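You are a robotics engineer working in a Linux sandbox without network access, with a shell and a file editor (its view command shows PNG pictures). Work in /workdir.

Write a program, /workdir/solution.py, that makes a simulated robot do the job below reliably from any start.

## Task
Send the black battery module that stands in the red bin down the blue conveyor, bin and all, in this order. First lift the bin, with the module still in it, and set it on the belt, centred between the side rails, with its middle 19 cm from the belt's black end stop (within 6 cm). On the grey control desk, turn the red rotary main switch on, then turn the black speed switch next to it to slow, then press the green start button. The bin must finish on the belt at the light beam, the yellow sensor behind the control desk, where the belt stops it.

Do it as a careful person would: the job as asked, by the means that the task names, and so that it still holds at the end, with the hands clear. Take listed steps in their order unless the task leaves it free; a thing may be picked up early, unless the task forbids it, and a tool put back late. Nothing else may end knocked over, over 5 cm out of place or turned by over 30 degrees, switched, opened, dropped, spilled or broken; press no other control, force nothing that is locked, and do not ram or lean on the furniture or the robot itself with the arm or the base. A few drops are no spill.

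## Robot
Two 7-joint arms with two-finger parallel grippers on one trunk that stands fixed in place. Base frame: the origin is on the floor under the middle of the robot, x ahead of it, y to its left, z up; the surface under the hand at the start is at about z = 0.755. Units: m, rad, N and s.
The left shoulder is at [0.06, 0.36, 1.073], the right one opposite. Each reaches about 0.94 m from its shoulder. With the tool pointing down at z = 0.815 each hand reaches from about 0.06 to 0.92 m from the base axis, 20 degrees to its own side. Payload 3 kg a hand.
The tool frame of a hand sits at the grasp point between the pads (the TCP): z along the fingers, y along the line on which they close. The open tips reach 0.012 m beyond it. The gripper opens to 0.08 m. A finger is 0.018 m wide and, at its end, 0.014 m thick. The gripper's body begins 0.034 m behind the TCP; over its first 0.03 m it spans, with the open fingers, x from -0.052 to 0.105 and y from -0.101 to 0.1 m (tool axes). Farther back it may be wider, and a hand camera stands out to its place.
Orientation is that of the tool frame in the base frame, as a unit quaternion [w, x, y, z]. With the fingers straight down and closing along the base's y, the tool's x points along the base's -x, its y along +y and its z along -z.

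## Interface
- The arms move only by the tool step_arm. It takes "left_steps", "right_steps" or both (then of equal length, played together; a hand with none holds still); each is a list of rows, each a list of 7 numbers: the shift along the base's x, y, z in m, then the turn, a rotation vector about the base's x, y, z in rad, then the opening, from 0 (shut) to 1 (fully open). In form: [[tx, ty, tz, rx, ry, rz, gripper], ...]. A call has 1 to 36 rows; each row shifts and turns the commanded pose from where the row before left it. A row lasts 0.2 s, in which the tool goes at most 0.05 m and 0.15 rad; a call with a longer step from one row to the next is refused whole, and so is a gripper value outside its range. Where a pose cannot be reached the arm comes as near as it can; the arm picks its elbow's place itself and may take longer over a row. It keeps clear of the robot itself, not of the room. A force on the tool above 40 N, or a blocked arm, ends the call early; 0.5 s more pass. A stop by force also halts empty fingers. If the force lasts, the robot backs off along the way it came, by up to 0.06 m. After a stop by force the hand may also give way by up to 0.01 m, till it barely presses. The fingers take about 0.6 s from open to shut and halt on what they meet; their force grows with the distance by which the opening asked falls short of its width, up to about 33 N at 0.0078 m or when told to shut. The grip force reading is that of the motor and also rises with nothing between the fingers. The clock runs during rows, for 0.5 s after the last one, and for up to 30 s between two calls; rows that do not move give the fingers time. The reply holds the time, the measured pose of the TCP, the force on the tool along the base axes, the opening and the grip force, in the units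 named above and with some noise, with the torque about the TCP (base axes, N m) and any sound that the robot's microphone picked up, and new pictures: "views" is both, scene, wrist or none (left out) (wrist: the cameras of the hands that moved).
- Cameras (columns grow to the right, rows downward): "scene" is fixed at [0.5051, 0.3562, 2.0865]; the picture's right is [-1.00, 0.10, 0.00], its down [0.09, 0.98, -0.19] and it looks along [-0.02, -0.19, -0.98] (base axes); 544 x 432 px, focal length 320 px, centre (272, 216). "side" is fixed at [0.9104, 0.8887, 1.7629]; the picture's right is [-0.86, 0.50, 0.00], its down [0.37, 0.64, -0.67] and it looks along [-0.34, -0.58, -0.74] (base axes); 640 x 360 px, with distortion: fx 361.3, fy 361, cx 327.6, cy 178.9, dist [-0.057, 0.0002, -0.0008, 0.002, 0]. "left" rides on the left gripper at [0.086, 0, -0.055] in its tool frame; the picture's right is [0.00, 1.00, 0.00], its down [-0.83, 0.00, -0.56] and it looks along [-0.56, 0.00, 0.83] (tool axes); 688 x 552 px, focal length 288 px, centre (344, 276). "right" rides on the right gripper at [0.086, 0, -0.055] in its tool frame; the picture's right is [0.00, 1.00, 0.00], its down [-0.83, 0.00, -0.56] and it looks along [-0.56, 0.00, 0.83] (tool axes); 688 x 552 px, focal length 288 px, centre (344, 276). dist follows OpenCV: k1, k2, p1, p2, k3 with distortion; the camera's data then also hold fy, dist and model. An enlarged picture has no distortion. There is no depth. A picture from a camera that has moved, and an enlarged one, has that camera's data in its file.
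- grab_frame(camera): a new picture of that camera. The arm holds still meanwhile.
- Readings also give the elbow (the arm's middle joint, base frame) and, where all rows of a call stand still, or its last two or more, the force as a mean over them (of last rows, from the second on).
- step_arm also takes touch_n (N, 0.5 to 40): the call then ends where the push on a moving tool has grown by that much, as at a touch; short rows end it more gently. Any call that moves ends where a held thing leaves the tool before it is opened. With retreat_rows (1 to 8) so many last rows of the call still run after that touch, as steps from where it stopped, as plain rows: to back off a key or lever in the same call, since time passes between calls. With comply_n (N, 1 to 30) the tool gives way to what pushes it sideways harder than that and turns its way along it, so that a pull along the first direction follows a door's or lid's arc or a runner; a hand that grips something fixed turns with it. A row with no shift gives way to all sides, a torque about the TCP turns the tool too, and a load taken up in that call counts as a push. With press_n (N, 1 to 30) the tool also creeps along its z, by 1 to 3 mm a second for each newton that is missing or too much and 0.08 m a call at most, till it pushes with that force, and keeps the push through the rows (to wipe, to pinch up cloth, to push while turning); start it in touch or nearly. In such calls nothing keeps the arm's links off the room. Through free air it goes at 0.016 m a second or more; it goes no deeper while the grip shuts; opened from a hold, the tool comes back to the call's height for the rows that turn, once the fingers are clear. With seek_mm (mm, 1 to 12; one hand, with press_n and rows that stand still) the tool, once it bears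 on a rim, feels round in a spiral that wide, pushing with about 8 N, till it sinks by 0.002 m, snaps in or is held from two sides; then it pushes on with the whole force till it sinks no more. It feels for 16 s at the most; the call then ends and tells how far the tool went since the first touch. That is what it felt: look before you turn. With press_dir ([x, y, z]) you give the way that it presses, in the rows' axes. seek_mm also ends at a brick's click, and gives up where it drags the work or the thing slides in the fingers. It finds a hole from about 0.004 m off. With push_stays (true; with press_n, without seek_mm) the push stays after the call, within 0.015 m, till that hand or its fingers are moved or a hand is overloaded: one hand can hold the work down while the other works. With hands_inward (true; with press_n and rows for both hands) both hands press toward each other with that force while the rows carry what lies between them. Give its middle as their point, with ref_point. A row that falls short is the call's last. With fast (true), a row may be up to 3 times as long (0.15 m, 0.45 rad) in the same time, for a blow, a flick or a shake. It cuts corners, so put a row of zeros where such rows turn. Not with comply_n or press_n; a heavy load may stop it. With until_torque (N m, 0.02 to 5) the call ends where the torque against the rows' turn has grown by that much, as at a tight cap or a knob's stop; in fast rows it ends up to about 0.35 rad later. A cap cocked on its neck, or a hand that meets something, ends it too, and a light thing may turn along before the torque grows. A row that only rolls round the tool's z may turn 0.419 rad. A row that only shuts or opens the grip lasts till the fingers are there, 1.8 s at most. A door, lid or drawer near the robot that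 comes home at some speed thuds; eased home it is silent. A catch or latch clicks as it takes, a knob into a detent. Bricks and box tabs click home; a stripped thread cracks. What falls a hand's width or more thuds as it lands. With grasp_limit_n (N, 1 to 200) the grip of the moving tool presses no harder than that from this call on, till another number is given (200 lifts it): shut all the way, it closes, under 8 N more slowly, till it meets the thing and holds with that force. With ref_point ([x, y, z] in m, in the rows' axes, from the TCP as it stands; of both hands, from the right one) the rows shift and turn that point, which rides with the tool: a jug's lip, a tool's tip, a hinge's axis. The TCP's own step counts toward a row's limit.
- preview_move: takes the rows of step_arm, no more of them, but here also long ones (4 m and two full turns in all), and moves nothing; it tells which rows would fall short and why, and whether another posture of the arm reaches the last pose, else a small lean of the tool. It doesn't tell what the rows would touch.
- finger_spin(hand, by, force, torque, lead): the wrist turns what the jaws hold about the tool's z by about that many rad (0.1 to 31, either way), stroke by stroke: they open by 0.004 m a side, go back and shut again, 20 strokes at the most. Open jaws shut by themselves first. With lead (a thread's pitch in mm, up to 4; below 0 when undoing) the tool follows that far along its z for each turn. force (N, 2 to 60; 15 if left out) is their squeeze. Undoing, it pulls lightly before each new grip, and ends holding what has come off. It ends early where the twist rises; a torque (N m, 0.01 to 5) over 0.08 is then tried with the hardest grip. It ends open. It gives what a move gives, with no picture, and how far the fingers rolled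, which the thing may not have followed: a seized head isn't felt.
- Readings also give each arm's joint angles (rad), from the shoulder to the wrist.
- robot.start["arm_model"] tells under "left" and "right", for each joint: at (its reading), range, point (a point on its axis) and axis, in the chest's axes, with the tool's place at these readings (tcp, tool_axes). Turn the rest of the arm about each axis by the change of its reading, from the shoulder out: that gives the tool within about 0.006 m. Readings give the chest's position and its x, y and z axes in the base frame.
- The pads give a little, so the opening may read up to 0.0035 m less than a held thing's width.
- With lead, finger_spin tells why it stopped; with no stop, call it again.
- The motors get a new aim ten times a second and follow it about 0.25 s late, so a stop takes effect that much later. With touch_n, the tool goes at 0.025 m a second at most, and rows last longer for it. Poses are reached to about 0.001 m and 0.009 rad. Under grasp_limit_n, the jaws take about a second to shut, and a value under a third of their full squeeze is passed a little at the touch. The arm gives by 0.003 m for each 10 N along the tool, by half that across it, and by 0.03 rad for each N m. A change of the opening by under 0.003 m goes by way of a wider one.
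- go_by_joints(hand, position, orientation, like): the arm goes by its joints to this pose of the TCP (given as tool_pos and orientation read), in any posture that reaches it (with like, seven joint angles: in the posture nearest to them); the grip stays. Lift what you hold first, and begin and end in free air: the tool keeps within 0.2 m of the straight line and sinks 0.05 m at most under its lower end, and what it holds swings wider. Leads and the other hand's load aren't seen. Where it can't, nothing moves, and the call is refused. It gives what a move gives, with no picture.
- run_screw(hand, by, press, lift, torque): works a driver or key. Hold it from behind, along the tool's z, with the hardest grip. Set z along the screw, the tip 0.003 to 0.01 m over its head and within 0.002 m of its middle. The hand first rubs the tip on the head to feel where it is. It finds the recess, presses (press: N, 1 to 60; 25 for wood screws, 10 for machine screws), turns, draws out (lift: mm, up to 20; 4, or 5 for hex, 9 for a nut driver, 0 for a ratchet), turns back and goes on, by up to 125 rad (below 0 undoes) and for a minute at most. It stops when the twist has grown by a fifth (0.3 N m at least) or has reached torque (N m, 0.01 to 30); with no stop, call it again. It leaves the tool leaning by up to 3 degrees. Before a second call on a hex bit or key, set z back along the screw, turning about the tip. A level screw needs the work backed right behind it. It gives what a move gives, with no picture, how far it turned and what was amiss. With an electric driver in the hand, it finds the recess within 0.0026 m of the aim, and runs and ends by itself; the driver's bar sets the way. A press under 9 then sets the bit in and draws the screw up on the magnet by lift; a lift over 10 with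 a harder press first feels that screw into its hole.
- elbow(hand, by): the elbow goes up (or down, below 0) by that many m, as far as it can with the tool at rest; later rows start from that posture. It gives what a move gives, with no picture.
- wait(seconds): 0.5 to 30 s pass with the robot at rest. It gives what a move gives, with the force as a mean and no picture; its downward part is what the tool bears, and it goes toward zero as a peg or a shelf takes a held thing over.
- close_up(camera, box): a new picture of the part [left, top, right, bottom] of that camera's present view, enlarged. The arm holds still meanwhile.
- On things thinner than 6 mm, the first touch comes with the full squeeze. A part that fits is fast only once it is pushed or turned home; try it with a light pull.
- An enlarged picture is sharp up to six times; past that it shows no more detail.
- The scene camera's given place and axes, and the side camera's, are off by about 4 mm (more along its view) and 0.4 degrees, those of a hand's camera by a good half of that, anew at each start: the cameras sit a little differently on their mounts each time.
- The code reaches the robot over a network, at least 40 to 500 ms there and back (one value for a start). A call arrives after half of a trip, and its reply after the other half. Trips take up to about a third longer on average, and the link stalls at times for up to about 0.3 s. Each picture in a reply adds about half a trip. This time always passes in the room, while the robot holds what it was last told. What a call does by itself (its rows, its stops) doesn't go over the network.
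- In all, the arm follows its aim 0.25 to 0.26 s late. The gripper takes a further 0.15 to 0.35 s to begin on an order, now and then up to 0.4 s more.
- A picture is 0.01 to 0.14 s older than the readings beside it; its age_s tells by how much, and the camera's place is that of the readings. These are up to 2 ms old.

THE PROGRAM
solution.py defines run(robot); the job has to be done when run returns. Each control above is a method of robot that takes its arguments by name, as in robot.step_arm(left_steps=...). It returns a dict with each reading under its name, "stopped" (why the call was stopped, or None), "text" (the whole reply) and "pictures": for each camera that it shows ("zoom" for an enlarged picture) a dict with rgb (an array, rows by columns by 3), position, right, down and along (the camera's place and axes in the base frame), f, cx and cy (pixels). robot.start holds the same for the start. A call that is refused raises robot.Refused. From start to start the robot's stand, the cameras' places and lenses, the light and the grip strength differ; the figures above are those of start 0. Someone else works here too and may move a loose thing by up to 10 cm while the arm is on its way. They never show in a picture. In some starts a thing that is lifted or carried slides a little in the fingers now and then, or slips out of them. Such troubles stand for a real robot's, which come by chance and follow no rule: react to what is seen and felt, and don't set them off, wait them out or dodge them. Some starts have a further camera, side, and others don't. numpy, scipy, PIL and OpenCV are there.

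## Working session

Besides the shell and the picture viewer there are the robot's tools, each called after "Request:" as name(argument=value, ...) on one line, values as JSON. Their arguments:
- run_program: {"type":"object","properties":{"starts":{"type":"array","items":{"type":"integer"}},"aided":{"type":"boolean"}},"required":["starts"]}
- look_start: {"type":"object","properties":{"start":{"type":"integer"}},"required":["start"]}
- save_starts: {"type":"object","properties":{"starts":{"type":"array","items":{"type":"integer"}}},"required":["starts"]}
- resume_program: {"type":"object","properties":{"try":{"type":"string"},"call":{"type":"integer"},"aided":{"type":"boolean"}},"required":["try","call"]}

Start 0 reads:
clock: 0.0
left_tool_pos: [0.4532, 0.5076, 1.0264]
left_orientation: [0.0, 0.0, 1.0, 0.0]
left_ft_force: [0.1, -0.6, 0.4]
left_moment: [0.0, 0.02, -0.02]
left_finger_gap: 0.0799
left_grip_force: 0.1
left_joint angles: [-0.26, -0.332, -0.098, 2.546, -0.04, 0.925, -0.328]
left_elbow: [0.0323, 0.3623, 1.3991]
right_tool_pos: [0.5362, -0.449, 1.0666]
right_orientation: [0.0, 0.0, 1.0, 0.0]
right_ft_force: [0.6, -0.7, -0.6]
right_moment: [-0.02, 0.01, -0.01]
right_finger_gap: 0.08
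right_grip_force: 0.1
right_joint angles: [-0.19, -0.182, 0.005, 2.288, 0.002, 1.035, -0.185]
right_elbow: [0.0857, -0.3647, 1.4014]
chest position: [0.0, 0.0002, 1.0732]
chest axes: [[1.0, -0.0002, 0.0], [0.0002, 1.0, 0.0], [0.0, 0.0, 1.0]]
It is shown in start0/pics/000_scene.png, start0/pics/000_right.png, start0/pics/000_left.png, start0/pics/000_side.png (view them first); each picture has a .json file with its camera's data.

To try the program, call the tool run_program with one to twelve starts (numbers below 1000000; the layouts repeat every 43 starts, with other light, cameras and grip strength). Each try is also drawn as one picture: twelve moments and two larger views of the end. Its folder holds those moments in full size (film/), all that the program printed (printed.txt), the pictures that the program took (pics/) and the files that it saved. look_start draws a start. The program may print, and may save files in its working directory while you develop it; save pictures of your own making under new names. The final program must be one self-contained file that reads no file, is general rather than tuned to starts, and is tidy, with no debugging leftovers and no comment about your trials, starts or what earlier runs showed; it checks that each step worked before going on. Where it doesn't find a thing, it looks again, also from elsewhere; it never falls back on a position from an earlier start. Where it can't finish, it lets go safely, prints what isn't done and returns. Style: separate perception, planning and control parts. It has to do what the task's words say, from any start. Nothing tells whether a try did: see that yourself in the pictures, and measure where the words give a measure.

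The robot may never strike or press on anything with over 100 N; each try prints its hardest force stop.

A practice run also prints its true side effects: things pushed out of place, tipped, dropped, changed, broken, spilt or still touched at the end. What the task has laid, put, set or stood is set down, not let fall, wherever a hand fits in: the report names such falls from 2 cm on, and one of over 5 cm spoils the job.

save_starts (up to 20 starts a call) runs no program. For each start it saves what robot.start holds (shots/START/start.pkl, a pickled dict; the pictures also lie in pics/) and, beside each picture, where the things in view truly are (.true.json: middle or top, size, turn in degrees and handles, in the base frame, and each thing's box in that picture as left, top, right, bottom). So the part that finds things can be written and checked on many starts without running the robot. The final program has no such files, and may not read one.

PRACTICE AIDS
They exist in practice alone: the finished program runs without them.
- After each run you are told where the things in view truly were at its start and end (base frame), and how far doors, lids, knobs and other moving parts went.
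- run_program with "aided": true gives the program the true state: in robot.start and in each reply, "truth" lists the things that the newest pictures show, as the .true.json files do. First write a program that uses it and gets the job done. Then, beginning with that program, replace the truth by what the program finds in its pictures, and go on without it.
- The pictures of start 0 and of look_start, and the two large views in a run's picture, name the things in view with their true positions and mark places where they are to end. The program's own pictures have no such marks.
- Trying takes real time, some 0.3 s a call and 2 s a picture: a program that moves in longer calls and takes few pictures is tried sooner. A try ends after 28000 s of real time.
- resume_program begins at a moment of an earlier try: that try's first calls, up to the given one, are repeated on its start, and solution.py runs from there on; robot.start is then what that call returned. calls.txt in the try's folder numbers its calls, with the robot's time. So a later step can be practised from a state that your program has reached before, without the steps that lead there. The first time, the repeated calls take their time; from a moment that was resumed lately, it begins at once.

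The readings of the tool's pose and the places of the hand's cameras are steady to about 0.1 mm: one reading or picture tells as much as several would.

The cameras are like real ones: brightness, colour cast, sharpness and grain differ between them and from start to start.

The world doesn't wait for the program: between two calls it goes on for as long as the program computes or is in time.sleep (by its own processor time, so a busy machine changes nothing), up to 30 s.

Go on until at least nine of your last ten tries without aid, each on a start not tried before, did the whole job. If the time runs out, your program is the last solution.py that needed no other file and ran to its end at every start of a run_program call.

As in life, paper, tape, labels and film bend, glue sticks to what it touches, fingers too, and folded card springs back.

```bash
cd /workdir; ls -laR . | head -50; for f in start0/pics/*.json; do echo $f; cat $f; echo; done; nproc; free -g; python3 -c "import cv2, scipy, numpy; print(cv2.__version__, scipy.__version__, numpy.__version__)"; pip list 2>/dev/null
```

```text
.:
total 16
drwxr-xr-x  4 agent agent 4096 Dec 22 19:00 .
drwxr-xr-x 22 root  root  4096 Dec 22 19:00 ..
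drwxr-xr-x  2 agent agent 4096 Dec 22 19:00 pics
drwxr-xr-x  3 agent agent 4096 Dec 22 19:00 start0

./pics:
total 8
drwxr-xr-x 2 agent agent 4096 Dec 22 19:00 .
drwxr-xr-x 4 agent agent 4096 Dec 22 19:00 ..

./start0:
total 12
drwxr-xr-x 3 agent agent 4096 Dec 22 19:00 .
drwxr-xr-x 4 agent agent 4096 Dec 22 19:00 ..
drwxr-xr-x 2 agent agent 4096 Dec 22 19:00 pics

./start0/pics:
total 1548
drwxr-xr-x 2 agent agent   4096 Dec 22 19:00 .
drwxr-xr-x 3 agent agent   4096 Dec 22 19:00 ..
-rw-r--r-- 1 agent agent    195 Jan  1  1970 000_left.json
-rw-r--r-- 1 agent agent 417911 Jan  1  1970 000_left.png
-rw-r--r-- 1 agent agent    198 Jan  1  1970 000_right.json
-rw-r--r-- 1 agent agent 457197 Jan  1  1970 000_right.png
-rw-r--r-- 1 agent agent    197 Jan  1  1970 000_scene.json
-rw-r--r-- 1 agent agent 335079 Jan  1  1970 000_scene.png
-rw-r--r-- 1 agent agent    272 Jan  1  1970 000_side.json
-rw-r--r-- 1 agent agent 342547 Jan  1  1970 000_side.png
start0/pics/000_left.json
{"position": [0.3672, 0.5074, 1.0801], "right": [0.0011, 1.0, -0.0017], "down": [0.8273, 0.0001, 0.5617], "along": [0.5617, -0.002, -0.8273], "f": 288.2, "cx": 344.0, "cy": 276.0, "age_s": 0.051}
start0/pics/000_right.json
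{"position": [0.4504, -0.4489, 1.1211], "right": [0.0013, 1.0, -0.0014], "down": [0.8272, -0.0003, 0.5618], "along": [0.5618, -0.0018, -0.8272], "f": 288.2, "cx": 344.0, "cy": 276.0, "age_s": 0.019}
start0/pics/000_scene.json
{"position": [0.5051, 0.3562, 2.0865], "right": [-0.9953, 0.0963, 0.0], "down": [0.0946, 0.978, -0.1861], "along": [-0.0179, -0.1852, -0.9825], "f": 320.0, "cx": 272.0, "cy": 216.0, "age_s": 0.024}
start0/pics/000_side.json
{"position": [0.9104, 0.8887, 1.7629], "right": [-0.8641, 0.5033, 0.0], "down": [0.373, 0.6403, -0.6715], "along": [-0.338, -0.5803, -0.741], "f": 361.3, "cx": 327.6, "cy": 178.9, "fy": 361.0, "dist": [-0.057, 0.0002, -0.0008, 0.002, 0], "model": "radial", "age_s": 0.038}
2
               total        used        free      shared  buff/cache   available
Mem:               3           0           3           0           0           3
Swap:              0           0           0
4.12.0 1.16.1 2.3.5
```

View /workdir/start0/pics/000_scene.png

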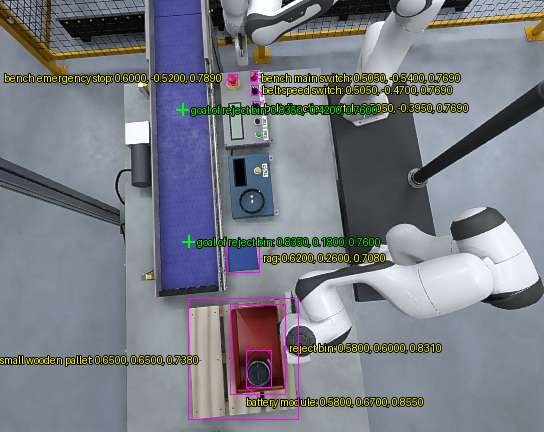

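View /workdir/start0/pics/000_right.png

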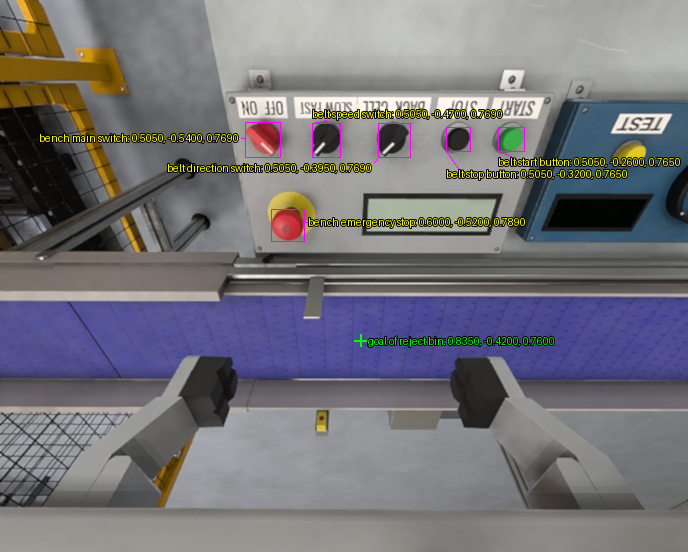

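View /workdir/start0/pics/000_left.png

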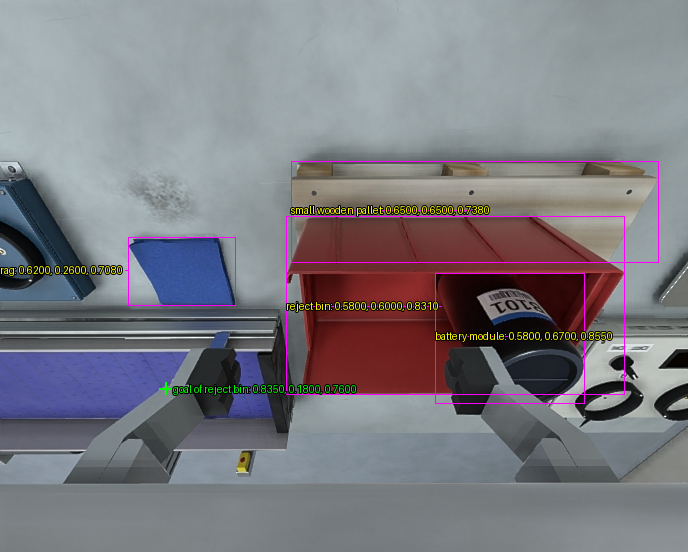

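View /workdir/start0/pics/000_side.png

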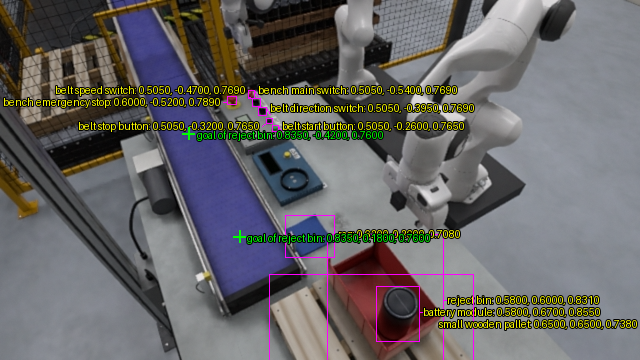

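Request:
save_starts(starts=[0,1,2,3,4,5,6,7,8,9,10,11,12,13,14,15,16,17,18,19])

```text
shots/0: start.pkl, pics/000_scene.true.json, pics/000_right.true.json, pics/000_left.true.json, pics/000_side.true.json
shots/1: start.pkl, pics/000_scene.true.json, pics/000_right.true.json, pics/000_left.true.json, pics/000_side.true.json
shots/2: start.pkl, pics/000_scene.true.json, pics/000_right.true.json, pics/000_left.true.json, pics/000_side.true.json
shots/3: start.pkl, pics/000_scene.true.json, pics/000_right.true.json, pics/000_left.true.json, pics/000_side.true.json
shots/4: start.pkl, pics/000_scene.true.json, pics/000_right.true.json, pics/000_left.true.json, pics/000_side.true.json
shots/5: start.pkl, pics/000_scene.true.json, pics/000_right.true.json, pics/000_left.true.json, pics/000_side.true.json
shots/6: start.pkl, pics/000_scene.true.json, pics/000_right.true.json, pics/000_left.true.json, pics/000_side.true.json
shots/7: start.pkl, pics/000_scene.true.json, pics/000_right.true.json, pics/000_left.true.json, pics/000_side.true.json
shots/8: start.pkl, pics/000_scene.true.json, pics/000_right.true.json, pics/000_left.true.json, pics/000_side.true.json
shots/9: start.pkl, pics/000_scene.true.json, pics/000_right.true.json, pics/000_left.true.json, pics/000_side.true.json
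shots/10: start.pkl, pics/000_scene.true.json, pics/000_right.true.json, pics/000_left.true.json, pics/000_side.true.json
shots/11: start.pkl, pics/000_scene.true.json, pics/000_right.true.json, pics/000_left.true.json, pics/000_side.true.json
shots/12: start.pkl, pics/000_scene.true.json, pics/000_right.true.json, pics/000_left.true.json, pics/000_side.true.json
shots/13: start.pkl, pics/000_scene.true.json, pics/000_right.true.json, pics/000_left.true.json, pics/000_side.true.json
shots/14: start.pkl, pics/000_scene.true.json, pics/000_right.true.json, pics/000_left.true.json, pics/000_side.true.json
shots/15: start.pkl, pics/000_scene.true.json, pics/000_right.true.json, pics/000_left.true.json, pics/000_side.true.json
shots/16: start.pkl, pics/000_scene.true.json, pics/000_right.true.json, pics/000_left.true.json, pics/000_side.true.json
shots/17: start.pkl, pics/000_scene.true.json, pics/000_right.true.json, pics/000_left.true.json, pics/000_side.true.json
shots/18: start.pkl, pics/000_scene.true.json, pics/000_right.true.json, pics/000_left.true.json, pics/000_side.true.json
shots/19: start.pkl, pics/000_scene.true.json, pics/000_right.true.json, pics/000_left.true.json, pics/000_side.true.json
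```

Request:
save_starts(starts=[20,21,22,23,24,25,26,27,28,29,30,31,32,33,34,35,36,37,38,39])

```text
shots/20: start.pkl, pics/000_scene.true.json, pics/000_right.true.json, pics/000_left.true.json, pics/000_side.true.json
shots/21: start.pkl, pics/000_scene.true.json, pics/000_right.true.json, pics/000_left.true.json, pics/000_side.true.json
shots/22: start.pkl, pics/000_scene.true.json, pics/000_right.true.json, pics/000_left.true.json, pics/000_side.true.json
shots/23: start.pkl, pics/000_scene.true.json, pics/000_right.true.json, pics/000_left.true.json, pics/000_side.true.json
shots/24: start.pkl, pics/000_scene.true.json, pics/000_right.true.json, pics/000_left.true.json, pics/000_side.true.json
shots/25: start.pkl, pics/000_scene.true.json, pics/000_right.true.json, pics/000_left.true.json, pics/000_side.true.json
shots/26: start.pkl, pics/000_scene.true.json, pics/000_right.true.json, pics/000_left.true.json, pics/000_side.true.json
shots/27: start.pkl, pics/000_scene.true.json, pics/000_right.true.json, pics/000_left.true.json, pics/000_side.true.json
shots/28: start.pkl, pics/000_scene.true.json, pics/000_right.true.json, pics/000_left.true.json, pics/000_side.true.json
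shots/29: start.pkl, pics/000_scene.true.json, pics/000_right.true.json, pics/000_left.true.json, pics/000_side.true.json
shots/30: start.pkl, pics/000_scene.true.json, pics/000_right.true.json, pics/000_left.true.json, pics/000_side.true.json
shots/31: start.pkl, pics/000_scene.true.json, pics/000_right.true.json, pics/000_left.true.json, pics/000_side.true.json
shots/32: start.pkl, pics/000_scene.true.json, pics/000_right.true.json, pics/000_left.true.json, pics/000_side.true.json
shots/33: start.pkl, pics/000_scene.true.json, pics/000_right.true.json, pics/000_left.true.json, pics/000_side.true.json
shots/34: start.pkl, pics/000_scene.true.json, pics/000_right.true.json, pics/000_left.true.json, pics/000_side.true.json
shots/35: start.pkl, pics/000_scene.true.json, pics/000_right.true.json, pics/000_left.true.json, pics/000_side.true.json
shots/36: start.pkl, pics/000_scene.true.json, pics/000_right.true.json, pics/000_left.true.json, pics/000_side.true.json
shots/37: start.pkl, pics/000_scene.true.json, pics/000_right.true.json, pics/000_left.true.json, pics/000_side.true.json
shots/38: start.pkl, pics/000_scene.true.json, pics/000_right.true.json, pics/000_left.true.json, pics/000_side.true.json
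shots/39: start.pkl, pics/000_scene.true.json, pics/000_right.true.json, pics/000_left.true.json, pics/000_side.true.json
```

```bash
cd /workdir; ls -R shots/0; for f in shots/0/pics/*.true.json; do echo $f; cat $f; echo; done; python3 -c "
import pickle
d=pickle.load(open('shots/0/start.pkl','rb'))
for k,v in d.items():
    if k=='pictures':
        for c,p in v.items(): print(c,{a:(b.shape if a=='rgb' else b) for a,b in p.items()})
    else: print(k,repr(v))
"
```

```text
shots/0:
pics
start.pkl

shots/0/pics:
000_left.json
000_left.png
000_left.true.json
000_right.json
000_right.png
000_right.true.json
000_scene.json
000_scene.png
000_scene.true.json
000_side.json
000_side.png
000_side.true.json
shots/0/pics/000_left.true.json
{"time_s": 0.0, "things": [{"name": "reject bin", "centre": [0.58, 0.6, 0.831], "size": [0.17, 0.28, 0.12], "yaw": 0.0, "tilt": 0, "foot_top_z": [0.771, 0.891], "handles": [[0.58, 0.463, 0.833]], "box": [286, 216, 624, 394]}, {"name": "conveyor loading spot", "top": [0.835, 0.18, 0.76], "size": [0.15, 0.21], "yaw": -90.0}, {"name": "bench main switch", "centre": [0.505, -0.54, 0.769], "handles": [[0.505, -0.54, 0.775]], "moves": "turns", "axis": [0.0, 0.0, -1.0], "pivot": [0.505, -0.54, 0.755], "now": -45.0, "shut_open": [-45.0, 45.0]}, {"name": "belt speed switch", "centre": [0.505, -0.47, 0.769], "handles": [[0.505, -0.47, 0.775]], "moves": "turns", "axis": [0.0, 0.0, -1.0], "pivot": [0.505, -0.47, 0.755], "now": 45.0, "shut_open": [-45.0, 45.0]}, {"name": "belt start button", "centre": [0.505, -0.26, 0.765], "handles": [[0.505, -0.26, 0.77]], "moves": "slides", "axis": [0.0, 0.0, -1.0], "now": -0.0, "shut_open": [0.0, 0.004]}, {"name": "conveyor light beam", "top": [0.835, -0.42, 0.76], "size": [0.22, 0.21], "yaw": -90.0}, {"name": "battery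 module", "centre": [0.58, 0.67, 0.855], "size": [0.086, 0.086, 0.16], "yaw": -90.0, "tilt": 0, "foot_top_z": [0.775, 0.935], "box": [435, 273, 584, 403]}, {"name": "bench emergency stop", "centre": [0.6, -0.52, 0.789], "handles": [[0.6, -0.52, 0.793]], "moves": "slides", "axis": [0.0, 0.0, -1.0], "now": 0.0, "shut_open": [0.0, 0.008]}, {"name": "belt direction switch", "centre": [0.505, -0.395, 0.769], "handles": [[0.505, -0.395, 0.775]], "moves": "turns", "axis": [0.0, 0.0, -1.0], "pivot": [0.505, -0.395, 0.755], "now": 45.0, "shut_open": [-45.0, 45.0]}, {"name": "belt stop button", "centre": [0.505, -0.32, 0.765], "handles": [[0.505, -0.32, 0.77]], "moves": "slides", "axis": [0.0, 0.0, -1.0], "now": -0.0, "shut_open": [0.0, 0.004]}, {"name": "small wooden pallet", "centre": [0.65, 0.65, 0.738], "size": [0.4, 0.4, 0.066], "yaw": -90.0, "tilt": 0, "foot_top_z": [0.705, 0.771], "box": [291, 161, 658, 262]}, {"name": "rag", "centre": [0.62, 0.26, 0.708], "corners": [[0.683, 0.197, 0.707], [0.683, 0.321, 0.706], [0.557, 0.324, 0.706], [0.559, 0.198, 0.706]], "top_z": 0.724, "own_corners": [[0.557, 0.324, 0.706], [0.556, 0.318, 0.708], [0.56, 0.318, 0.709], [0.563, 0.322, 0.711]], "lies_open": 0.27, "box": [128, 237, 235, 305]}]}
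shots/0/pics/000_right.true.json
{"time_s": 0.0, "things": [{"name": "reject bin", "centre": [0.58, 0.6, 0.831], "size": [0.17, 0.28, 0.12], "yaw": 0.0, "tilt": 0, "foot_top_z": [0.771, 0.891], "handles": [[0.58, 0.463, 0.833]]}, {"name": "conveyor loading spot", "top": [0.835, 0.18, 0.76], "size": [0.15, 0.21], "yaw": -90.0}, {"name": "bench main switch", "centre": [0.505, -0.54, 0.769], "handles": [[0.505, -0.54, 0.775]], "moves": "turns", "axis": [0.0, 0.0, -1.0], "pivot": [0.505, -0.54, 0.755], "now": -45.0, "shut_open": [-45.0, 45.0], "box": [245, 122, 280, 157]}, {"name": "belt speed switch", "centre": [0.505, -0.47, 0.769], "handles": [[0.505, -0.47, 0.775]], "moves": "turns", "axis": [0.0, 0.0, -1.0], "pivot": [0.505, -0.47, 0.755], "now": 45.0, "shut_open": [-45.0, 45.0], "box": [312, 123, 340, 157]}, {"name": "belt start button", "centre": [0.505, -0.26, 0.765], "handles": [[0.505, -0.26, 0.77]], "moves": "slides", "axis": [0.0, 0.0, -1.0], "now": -0.0, "shut_open": [0.0, 0.004], "box": [498, 127, 524, 151]}, {"name": "conveyor light beam", "top": [0.835, -0.42, 0.76], "size": [0.22, 0.21], "yaw": -90.0}, {"name": "battery module", "centre": [0.58, 0.67, 0.855], "size": [0.086, 0.086, 0.16], "yaw": -90.0, "tilt": 0, "foot_top_z": [0.775, 0.935]}, {"name": "bench emergency stop", "centre": [0.6, -0.52, 0.789], "handles": [[0.6, -0.52, 0.793]], "moves": "slides", "axis": [0.0, 0.0, -1.0], "now": 0.0, "shut_open": [0.0, 0.008], "box": [271, 209, 304, 241]}, {"name": "belt direction switch", "centre": [0.505, -0.395, 0.769], "handles": [[0.505, -0.395, 0.775]], "moves": "turns", "axis": [0.0, 0.0, -1.0], "pivot": [0.505, -0.395, 0.755], "now": 45.0, "shut_open": [-45.0, 45.0], "box": [378, 123, 410, 157]}, {"name": "belt stop button", "centre": [0.505, -0.32, 0.765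], "handles": [[0.505, -0.32, 0.77]], "moves": "slides", "axis": [0.0, 0.0, -1.0], "now": -0.0, "shut_open": [0.0, 0.004], "box": [446, 127, 470, 151]}, {"name": "small wooden pallet", "centre": [0.65, 0.65, 0.738], "size": [0.4, 0.4, 0.066], "yaw": -90.0, "tilt": 0, "foot_top_z": [0.705, 0.771]}, {"name": "rag", "centre": [0.62, 0.26, 0.708], "corners": [[0.683, 0.197, 0.707], [0.683, 0.321, 0.706], [0.557, 0.324, 0.706], [0.559, 0.198, 0.706]], "top_z": 0.724, "own_corners": [[0.557, 0.324, 0.706], [0.556, 0.318, 0.708], [0.56, 0.318, 0.709], [0.563, 0.322, 0.711]], "lies_open": 0.27}]}
shots/0/pics/000_scene.true.json
{"time_s": 0.0, "things": [{"name": "reject bin", "centre": [0.58, 0.6, 0.831], "size": [0.17, 0.28, 0.12], "yaw": 0.0, "tilt": 0, "foot_top_z": [0.771, 0.891], "handles": [[0.58, 0.463, 0.833]], "box": [230, 304, 285, 394]}, {"name": "conveyor loading spot", "top": [0.835, 0.18, 0.76], "size": [0.15, 0.21], "yaw": -90.0}, {"name": "bench main switch", "centre": [0.505, -0.54, 0.769], "handles": [[0.505, -0.54, 0.775]], "moves": "turns", "axis": [0.0, 0.0, -1.0], "pivot": [0.505, -0.54, 0.755], "now": -45.0, "shut_open": [-45.0, 45.0], "box": [250, 71, 257, 81]}, {"name": "belt speed switch", "centre": [0.505, -0.47, 0.769], "handles": [[0.505, -0.47, 0.775]], "moves": "turns", "axis": [0.0, 0.0, -1.0], "pivot": [0.505, -0.47, 0.755], "now": 45.0, "shut_open": [-45.0, 45.0], "box": [251, 85, 258, 95]}, {"name": "belt start button", "centre": [0.505, -0.26, 0.765], "handles": [[0.505, -0.26, 0.77]], "moves": "slides", "axis": [0.0, 0.0, -1.0], "now": -0.0, "shut_open": [0.0, 0.004]}, {"name": "conveyor light beam", "top": [0.835, -0.42, 0.76], "size": [0.22, 0.21], "yaw": -90.0}, {"name": "battery module", "centre": [0.58, 0.67, 0.855], "size": [0.086, 0.086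, 0.16], "yaw": -90.0, "tilt": 0, "foot_top_z": [0.775, 0.935], "box": [246, 350, 271, 387]}, {"name": "bench emergency stop", "centre": [0.6, -0.52, 0.789], "handles": [[0.6, -0.52, 0.793]], "moves": "slides", "axis": [0.0, 0.0, -1.0], "now": 0.0, "shut_open": [0.0, 0.008], "box": [228, 74, 237, 84]}, {"name": "belt direction switch", "centre": [0.505, -0.395, 0.769], "handles": [[0.505, -0.395, 0.775]], "moves": "turns", "axis": [0.0, 0.0, -1.0], "pivot": [0.505, -0.395, 0.755], "now": 45.0, "shut_open": [-45.0, 45.0], "box": [252, 101, 260, 110]}, {"name": "belt stop button", "centre": [0.505, -0.32, 0.765], "handles": [[0.505, -0.32, 0.77]], "moves": "slides", "axis": [0.0, 0.0, -1.0], "now": -0.0, "shut_open": [0.0, 0.004]}, {"name": "small wooden pallet", "centre": [0.65, 0.65, 0.738], "size": [0.4, 0.4, 0.066], "yaw": -90.0, "tilt": 0, "foot_top_z": [0.705, 0.771], "box": [188, 298, 298, 419]}, {"name": "rag", "centre": [0.62, 0.26, 0.708], "corners": [[0.683, 0.197, 0.707], [0.683, 0.321, 0.706], [0.557, 0.324, 0.706], [0.559, 0.198, 0.706]], "top_z": 0.724, "own_corners": [[0.557, 0.324, 0.706], [0.556, 0.318, 0.708], [0.56, 0.318, 0.709], [0.563, 0.322, 0.711]], "lies_open": 0.27, "box": [227, 240, 259, 272]}]}
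shots/0/pics/000_side.true.json
{"time_s": 0.0, "things": [{"name": "reject bin", "centre": [0.58, 0.6, 0.831], "size": [0.17, 0.28, 0.12], "yaw": 0.0, "tilt": 0, "foot_top_z": [0.771, 0.891], "handles": [[0.58, 0.463, 0.833]], "box": [327, 234, 443, 363]}, {"name": "conveyor loading spot", "top": [0.835, 0.18, 0.76], "size": [0.15, 0.21], "yaw": -90.0}, {"name": "bench main switch", "centre": [0.505, -0.54, 0.769], "handles": [[0.505, -0.54, 0.775]], "moves": "turns", "axis": [0.0, 0.0, -1.0], "pivot": [0.505, -0.54, 0.755], "now": -45.0, "shut_open": [-45.0, 45.0], "box": [248, 90, 254, 98]}, {"name": "belt speed switch", "centre": [0.505, -0.47, 0.769], "handles": [[0.505, -0.47, 0.775]], "moves": "turns", "axis": [0.0, 0.0, -1.0], "pivot": [0.505, -0.47, 0.755], "now": 45.0, "shut_open": [-45.0, 45.0], "box": [252, 98, 260, 106]}, {"name": "belt start button", "centre": [0.505, -0.26, 0.765], "handles": [[0.505, -0.26, 0.77]], "moves": "slides", "axis": [0.0, 0.0, -1.0], "now": -0.0, "shut_open": [0.0, 0.004], "box": [272, 125, 278, 131]}, {"name": "conveyor light beam", "top": [0.835, -0.42, 0.76], "size": [0.22, 0.21], "yaw": -90.0}, {"name": "battery module", "centre": [0.58, 0.67, 0.855], "size": [0.086, 0.086, 0.16], "yaw": -90.0, "tilt": 0, "foot_top_z": [0.775, 0.935], "box": [376, 286, 419, 341]}, {"name": "bench emergency stop", "centre": [0.6, -0.52, 0.789], "handles": [[0.6, -0.52, 0.793]], "moves": "slides", "axis": [0.0, 0.0, -1.0], "now": 0.0, "shut_open": [0.0, 0.008], "box": [227, 96, 236, 104]}, {"name": "belt direction switch", "centre": [0.505, -0.395, 0.769], "handles": [[0.505, -0.395, 0.775]], "moves": "turns", "axis": [0.0, 0.0, -1.0], "pivot": [0.505, -0.395, 0.755], "now": 45.0, "shut_open": [-45.0, 45.0], "box": [258, 107, 266, 115]}, {"name":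 "belt stop button", "centre": [0.505, -0.32, 0.765], "handles": [[0.505, -0.32, 0.77]], "moves": "slides", "axis": [0.0, 0.0, -1.0], "now": -0.0, "shut_open": [0.0, 0.004], "box": [266, 118, 272, 123]}, {"name": "small wooden pallet", "centre": [0.65, 0.65, 0.738], "size": [0.4, 0.4, 0.066], "yaw": -90.0, "tilt": 0, "foot_top_z": [0.705, 0.771], "box": [269, 274, 473, 375]}, {"name": "rag", "centre": [0.62, 0.26, 0.708], "corners": [[0.683, 0.197, 0.707], [0.683, 0.321, 0.706], [0.557, 0.324, 0.706], [0.559, 0.198, 0.706]], "top_z": 0.724, "own_corners": [[0.557, 0.324, 0.706], [0.556, 0.318, 0.708], [0.56, 0.318, 0.709], [0.563, 0.322, 0.711]], "lies_open": 0.27, "box": [285, 215, 334, 257]}]}
stopped None
text 'clock: 0.0\nleft_tool_pos: [0.4532, 0.5076, 1.0264]\nleft_orientation: [0.0, 0.0, 1.0, 0.0]\nleft_ft_force: [0.1, -0.6, 0.4]\nleft_moment: [0.0, 0.02, -0.02]\nleft_finger_gap: 0.0799\nleft_grip_force: 0.1\nleft_joint angles: [-0.26, -0.332, -0.098, 2.546, -0.04, 0.925, -0.328]\nleft_elbow: [0.0323, 0.3623, 1.3991]\nright_tool_pos: [0.5362, -0.449, 1.0666]\nright_orientation: [0.0, 0.0, 1.0, 0.0]\nright_ft_force: [0.6, -0.7, -0.6]\nright_moment: [-0.02, 0.01, -0.01]\nright_finger_gap: 0.08\nright_grip_force: 0.1\nright_joint angles: [-0.19, -0.182, 0.005, 2.288, 0.002, 1.035, -0.185]\nright_elbow: [0.0857, -0.3647, 1.4014]\nchest position: [0.0, 0.0002, 1.0732]\nchest axes: [[1.0, -0.0002, 0.0], [0.0002, 1.0, 0.0], [0.0, 0.0, 1.0]]'
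clock 0.0
left_tool_pos [0.4532, 0.5076, 1.0264]
left_orientation [0.0, 0.0, 1.0, 0.0]
left_ft_force [0.1, -0.6, 0.4]
left_moment [0.0, 0.02, -0.02]
left_finger_gap 0.0799
left_grip_force 0.1
left_joint angles [-0.26, -0.332, -0.098, 2.546, -0.04, 0.925, -0.328]
left_elbow [0.0323, 0.3623, 1.3991]
right_tool_pos [0.5362, -0.449, 1.0666]
right_orientation [0.0, 0.0, 1.0, 0.0]
right_ft_force [0.6, -0.7, -0.6]
right_moment [-0.02, 0.01, -0.01]
right_finger_gap 0.08
right_grip_force 0.1
right_joint angles [-0.19, -0.182, 0.005, 2.288, 0.002, 1.035, -0.185]
right_elbow [0.0857, -0.3647, 1.4014]
chest position [0.0, 0.0002, 1.0732]
chest axes [[1.0, -0.0002, 0.0], [0.0002, 1.0, 0.0], [0.0, 0.0, 1.0]]
scene {'position': array([0.5051, 0.3562, 2.0865]), 'right': array([-0.9953,  0.0963,  0.    ]), 'down': array([ 0.0946,  0.978 , -0.1861]), 'along': array([-0.0179, -0.1852, -0.9825]), 'f': 320.0, 'cx': 272.0, 'cy': 216.0, 'age_s': 0.024, 'rgb': (432, 544, 3)}
right {'position': array([ 0.4504, -0.4489,  1.1211]), 'right': array([ 0.0013,  1.    , -0.0014]), 'down': array([ 8.272e-01, -3.000e-04,  5.618e-01]), 'along': array([ 0.5618, -0.0018, -0.8272]), 'f': 288.2, 'cx': 344.0, 'cy': 276.0, 'age_s': 0.019, 'rgb': (552, 688, 3)}
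left {'position': array([0.3672, 0.5074, 1.0801]), 'right': array([ 0.0011,  1.    , -0.0017]), 'down': array([8.273e-01, 1.000e-04, 5.617e-01]), 'along': array([ 0.5617, -0.002 , -0.8273]), 'f': 288.2, 'cx': 344.0, 'cy': 276.0, 'age_s': 0.051, 'rgb': (552, 688, 3)}
side {'position': array([0.9104, 0.8887, 1.7629]), 'right': array([-0.8641,  0.5033,  0.    ]), 'down': array([ 0.373 ,  0.6403, -0.6715]), 'along': array([-0.338 , -0.5803, -0.741 ]), 'f': 361.3, 'cx': 327.6, 'cy': 178.9, 'fy': 361.0, 'dist': array([-0.057 ,  0.0002, -0.0008,  0.002 ,  0.    ]), 'model': 'radial', 'age_s': 0.038, 'rgb': (360, 640, 3)}
arm_model {'left': {'at': [-0.26075, -0.33179, -0.09704, 2.54696, -0.03944, 0.9252, -0.32882], 'range': [[-2.86234, 2.86234], [-1.72788, 1.72788], [-2.86234, 2.86234], [0.10472, 3.03687], [-2.86234, 2.86234], [-0.57596, 3.12414], [-3.64774, 2.07694]], 'point': [[0.06, 0.36, 0.0], [0.06, 0.36, 0.0], [-0.0394, 0.3335, 0.2988], [0.0335, 0.3612, 0.3255], [0.3697, 0.4793, 0.1603], [0.3697, 0.4793, 0.1603], [0.453, 0.5078, 0.0533]], 'axis': [[0.0, 0.0, -1.0], [-0.2579, 0.9662, 0.0], [0.3147, 0.084, -0.9455], [-0.3451, 0.938, -0.0315], [-0.756, -0.2579, 0.6016], [-0.3229, 0.9464, 0.0], [0.0, 0.0, 1.0]], 'slides': [False, False, False, False, False, False, False], 'tcp': [0.453, 0.5078, -0.0467], 'tool_axes': [[-1.0, 0.0, 0.0], [0.0, 1.0, 0.0], [0.0, 0.0, -1.0]]}, 'right': {'at': [-0.18954, -0.18134, 0.00506, 2.28795, 0.00087, 1.03481, -0.18483], 'range': [[-2.86234, 2.86234], [-1.72788, 1.72788], [-2.86234, 2.86234], [0.10472, 3.03687], [-2.86234, 2.86234], [-0.57596, 3.12414], [-3.64774, 2.07694]], 'point': [[0.06, -0.36, 0.0], [0.06, -0.36, 0.0], [0.004, -0.3493, 0.3108], [0.0838, -0.3641, 0.3257], [0.4498, -0.4326, 0.2005], [0.4498, -0.4326, 0.2005], [0.5363, -0.4488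, 0.0935]], 'axis': [[0.0, 0.0, 1.0], [0.1884, 0.9821, 0.0], [-0.1771, 0.034, 0.9836], [0.1835, 0.983, -0.0009], [0.8451, -0.1583, -0.5106], [0.184, 0.9829, -0.0001], [0.0, -0.0001, -1.0]], 'slides': [False, False, False, False, False, False, False], 'tcp': [0.5363, -0.4488, -0.0065], 'tool_axes': [[-1.0, 0.0003, 0.0], [0.0003, 1.0, -0.0001], [0.0, -0.0001, -1.0]]}}
```

Request:
save_starts(starts=[40,41,42,43,44,45,46,47,48,49,50,51,52,53,54,55,56,57,58,59])

```text
shots/40: start.pkl, pics/000_scene.true.json, pics/000_right.true.json, pics/000_left.true.json, pics/000_side.true.json
shots/41: start.pkl, pics/000_scene.true.json, pics/000_right.true.json, pics/000_left.true.json, pics/000_side.true.json
shots/42: start.pkl, pics/000_scene.true.json, pics/000_right.true.json, pics/000_left.true.json, pics/000_side.true.json
shots/43: start.pkl, pics/000_scene.true.json, pics/000_right.true.json, pics/000_left.true.json, pics/000_side.true.json
shots/44: start.pkl, pics/000_scene.true.json, pics/000_right.true.json, pics/000_left.true.json, pics/000_side.true.json
shots/45: start.pkl, pics/000_scene.true.json, pics/000_right.true.json, pics/000_left.true.json, pics/000_side.true.json
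shots/46: start.pkl, pics/000_scene.true.json, pics/000_right.true.json, pics/000_left.true.json, pics/000_side.true.json
shots/47: start.pkl, pics/000_scene.true.json, pics/000_right.true.json, pics/000_left.true.json, pics/000_side.true.json
shots/48: start.pkl, pics/000_scene.true.json, pics/000_right.true.json, pics/000_left.true.json, pics/000_side.true.json
shots/49: start.pkl, pics/000_scene.true.json, pics/000_right.true.json, pics/000_left.true.json, pics/000_side.true.json
shots/50: start.pkl, pics/000_scene.true.json, pics/000_right.true.json, pics/000_left.true.json, pics/000_side.true.json
shots/51: start.pkl, pics/000_scene.true.json, pics/000_right.true.json, pics/000_left.true.json, pics/000_side.true.json
shots/52: start.pkl, pics/000_scene.true.json, pics/000_right.true.json, pics/000_left.true.json, pics/000_side.true.json
shots/53: start.pkl, pics/000_scene.true.json, pics/000_right.true.json, pics/000_left.true.json, pics/000_side.true.json
shots/54: start.pkl, pics/000_scene.true.json, pics/000_right.true.json, pics/000_left.true.json, pics/000_side.true.json
shots/55: start.pkl, pics/000_scene.true.json, pics/000_right.true.json, pics/000_left.true.json, pics/000_side.true.json
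shots/56: start.pkl, pics/000_scene.true.json, pics/000_right.true.json, pics/000_left.true.json, pics/000_side.true.json
shots/57: start.pkl, pics/000_scene.true.json, pics/000_right.true.json, pics/000_left.true.json, pics/000_side.true.json
shots/58: start.pkl, pics/000_scene.true.json, pics/000_right.true.json, pics/000_left.true.json, pics/000_side.true.json
shots/59: start.pkl, pics/000_scene.true.json, pics/000_right.true.json, pics/000_left.true.json, pics/000_side.true.json
```

```bash
cd /workdir; cat > tab.py <<'E'
import json,pickle,sys,os
for s in range(60):
    if not os.path.exists(f'shots/{s}'): continue
    T={t['name']:t for t in json.load(open(f'shots/{s}/pics/000_scene.true.json'))['things']}
    d=pickle.load(open(f'shots/{s}/start.pkl','rb'))
    b=T['reject bin'];m=T['battery module'];l=T['conveyor loading spot'];be=T['conveyor light beam']
    print(s,'bin',b['centre'],b['size'],b['yaw'],'mod',m['centre'],m['size'],'load',l['top'],l['yaw'],'beam',be['top'])
    print('    ',[(k.split()[1],T[k]['centre'],T[k].get('now')) for k in ['bench main switch','belt speed switch','belt direction switch','belt start button']],list(d['pictures']),d['left_tool_pos'],d['right_tool_pos'],[k for k in T if k not in ['reject bin','battery module','conveyor loading spot','conveyor light beam','bench main switch','belt speed switch','belt direction switch','belt start button','belt stop button','bench emergency stop','small wooden pallet']])
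E
python3 tab.py
```

```text
0 bin [0.58, 0.6, 0.831] [0.17, 0.28, 0.12] 0.0 mod [0.58, 0.67, 0.855] [0.086, 0.086, 0.16] load [0.835, 0.18, 0.76] -90.0 beam [0.835, -0.42, 0.76]
     [('main', [0.505, -0.54, 0.769], -45.0), ('speed', [0.505, -0.47, 0.769], 45.0), ('direction', [0.505, -0.395, 0.769], 45.0), ('start', [0.505, -0.26, 0.765], -0.0)] ['scene', 'right', 'left', 'side'] [0.4532, 0.5076, 1.0264] [0.5362, -0.449, 1.0666] ['rag']
1 bin [0.58, 0.7, 0.831] [0.17, 0.28, 0.12] 0.0 mod [0.58, 0.77, 0.855] [0.086, 0.086, 0.16] load [0.835, 0.28, 0.76] -90.0 beam [0.835, -0.32, 0.76]
     [('main', [0.505, -0.44, 0.769], -45.0), ('speed', [0.505, -0.37, 0.769], 45.0), ('direction', [0.505, -0.295, 0.769], 45.0), ('start', [0.505, -0.16, 0.765], -0.0)] ['scene', 'right', 'left', 'side'] [0.4258, 0.5663, 1.1347] [0.5337, -0.3481, 1.1072] []Traceback (most recent call last):
  File "/workdir/tab.py", line 6, in <module>
    b=T['reject bin'];m=T['battery module'];l=T['conveyor loading spot'];be=T['conveyor light beam']
                        ~^^^^^^^^^^^^^^^^^^
KeyError: 'battery module'
```

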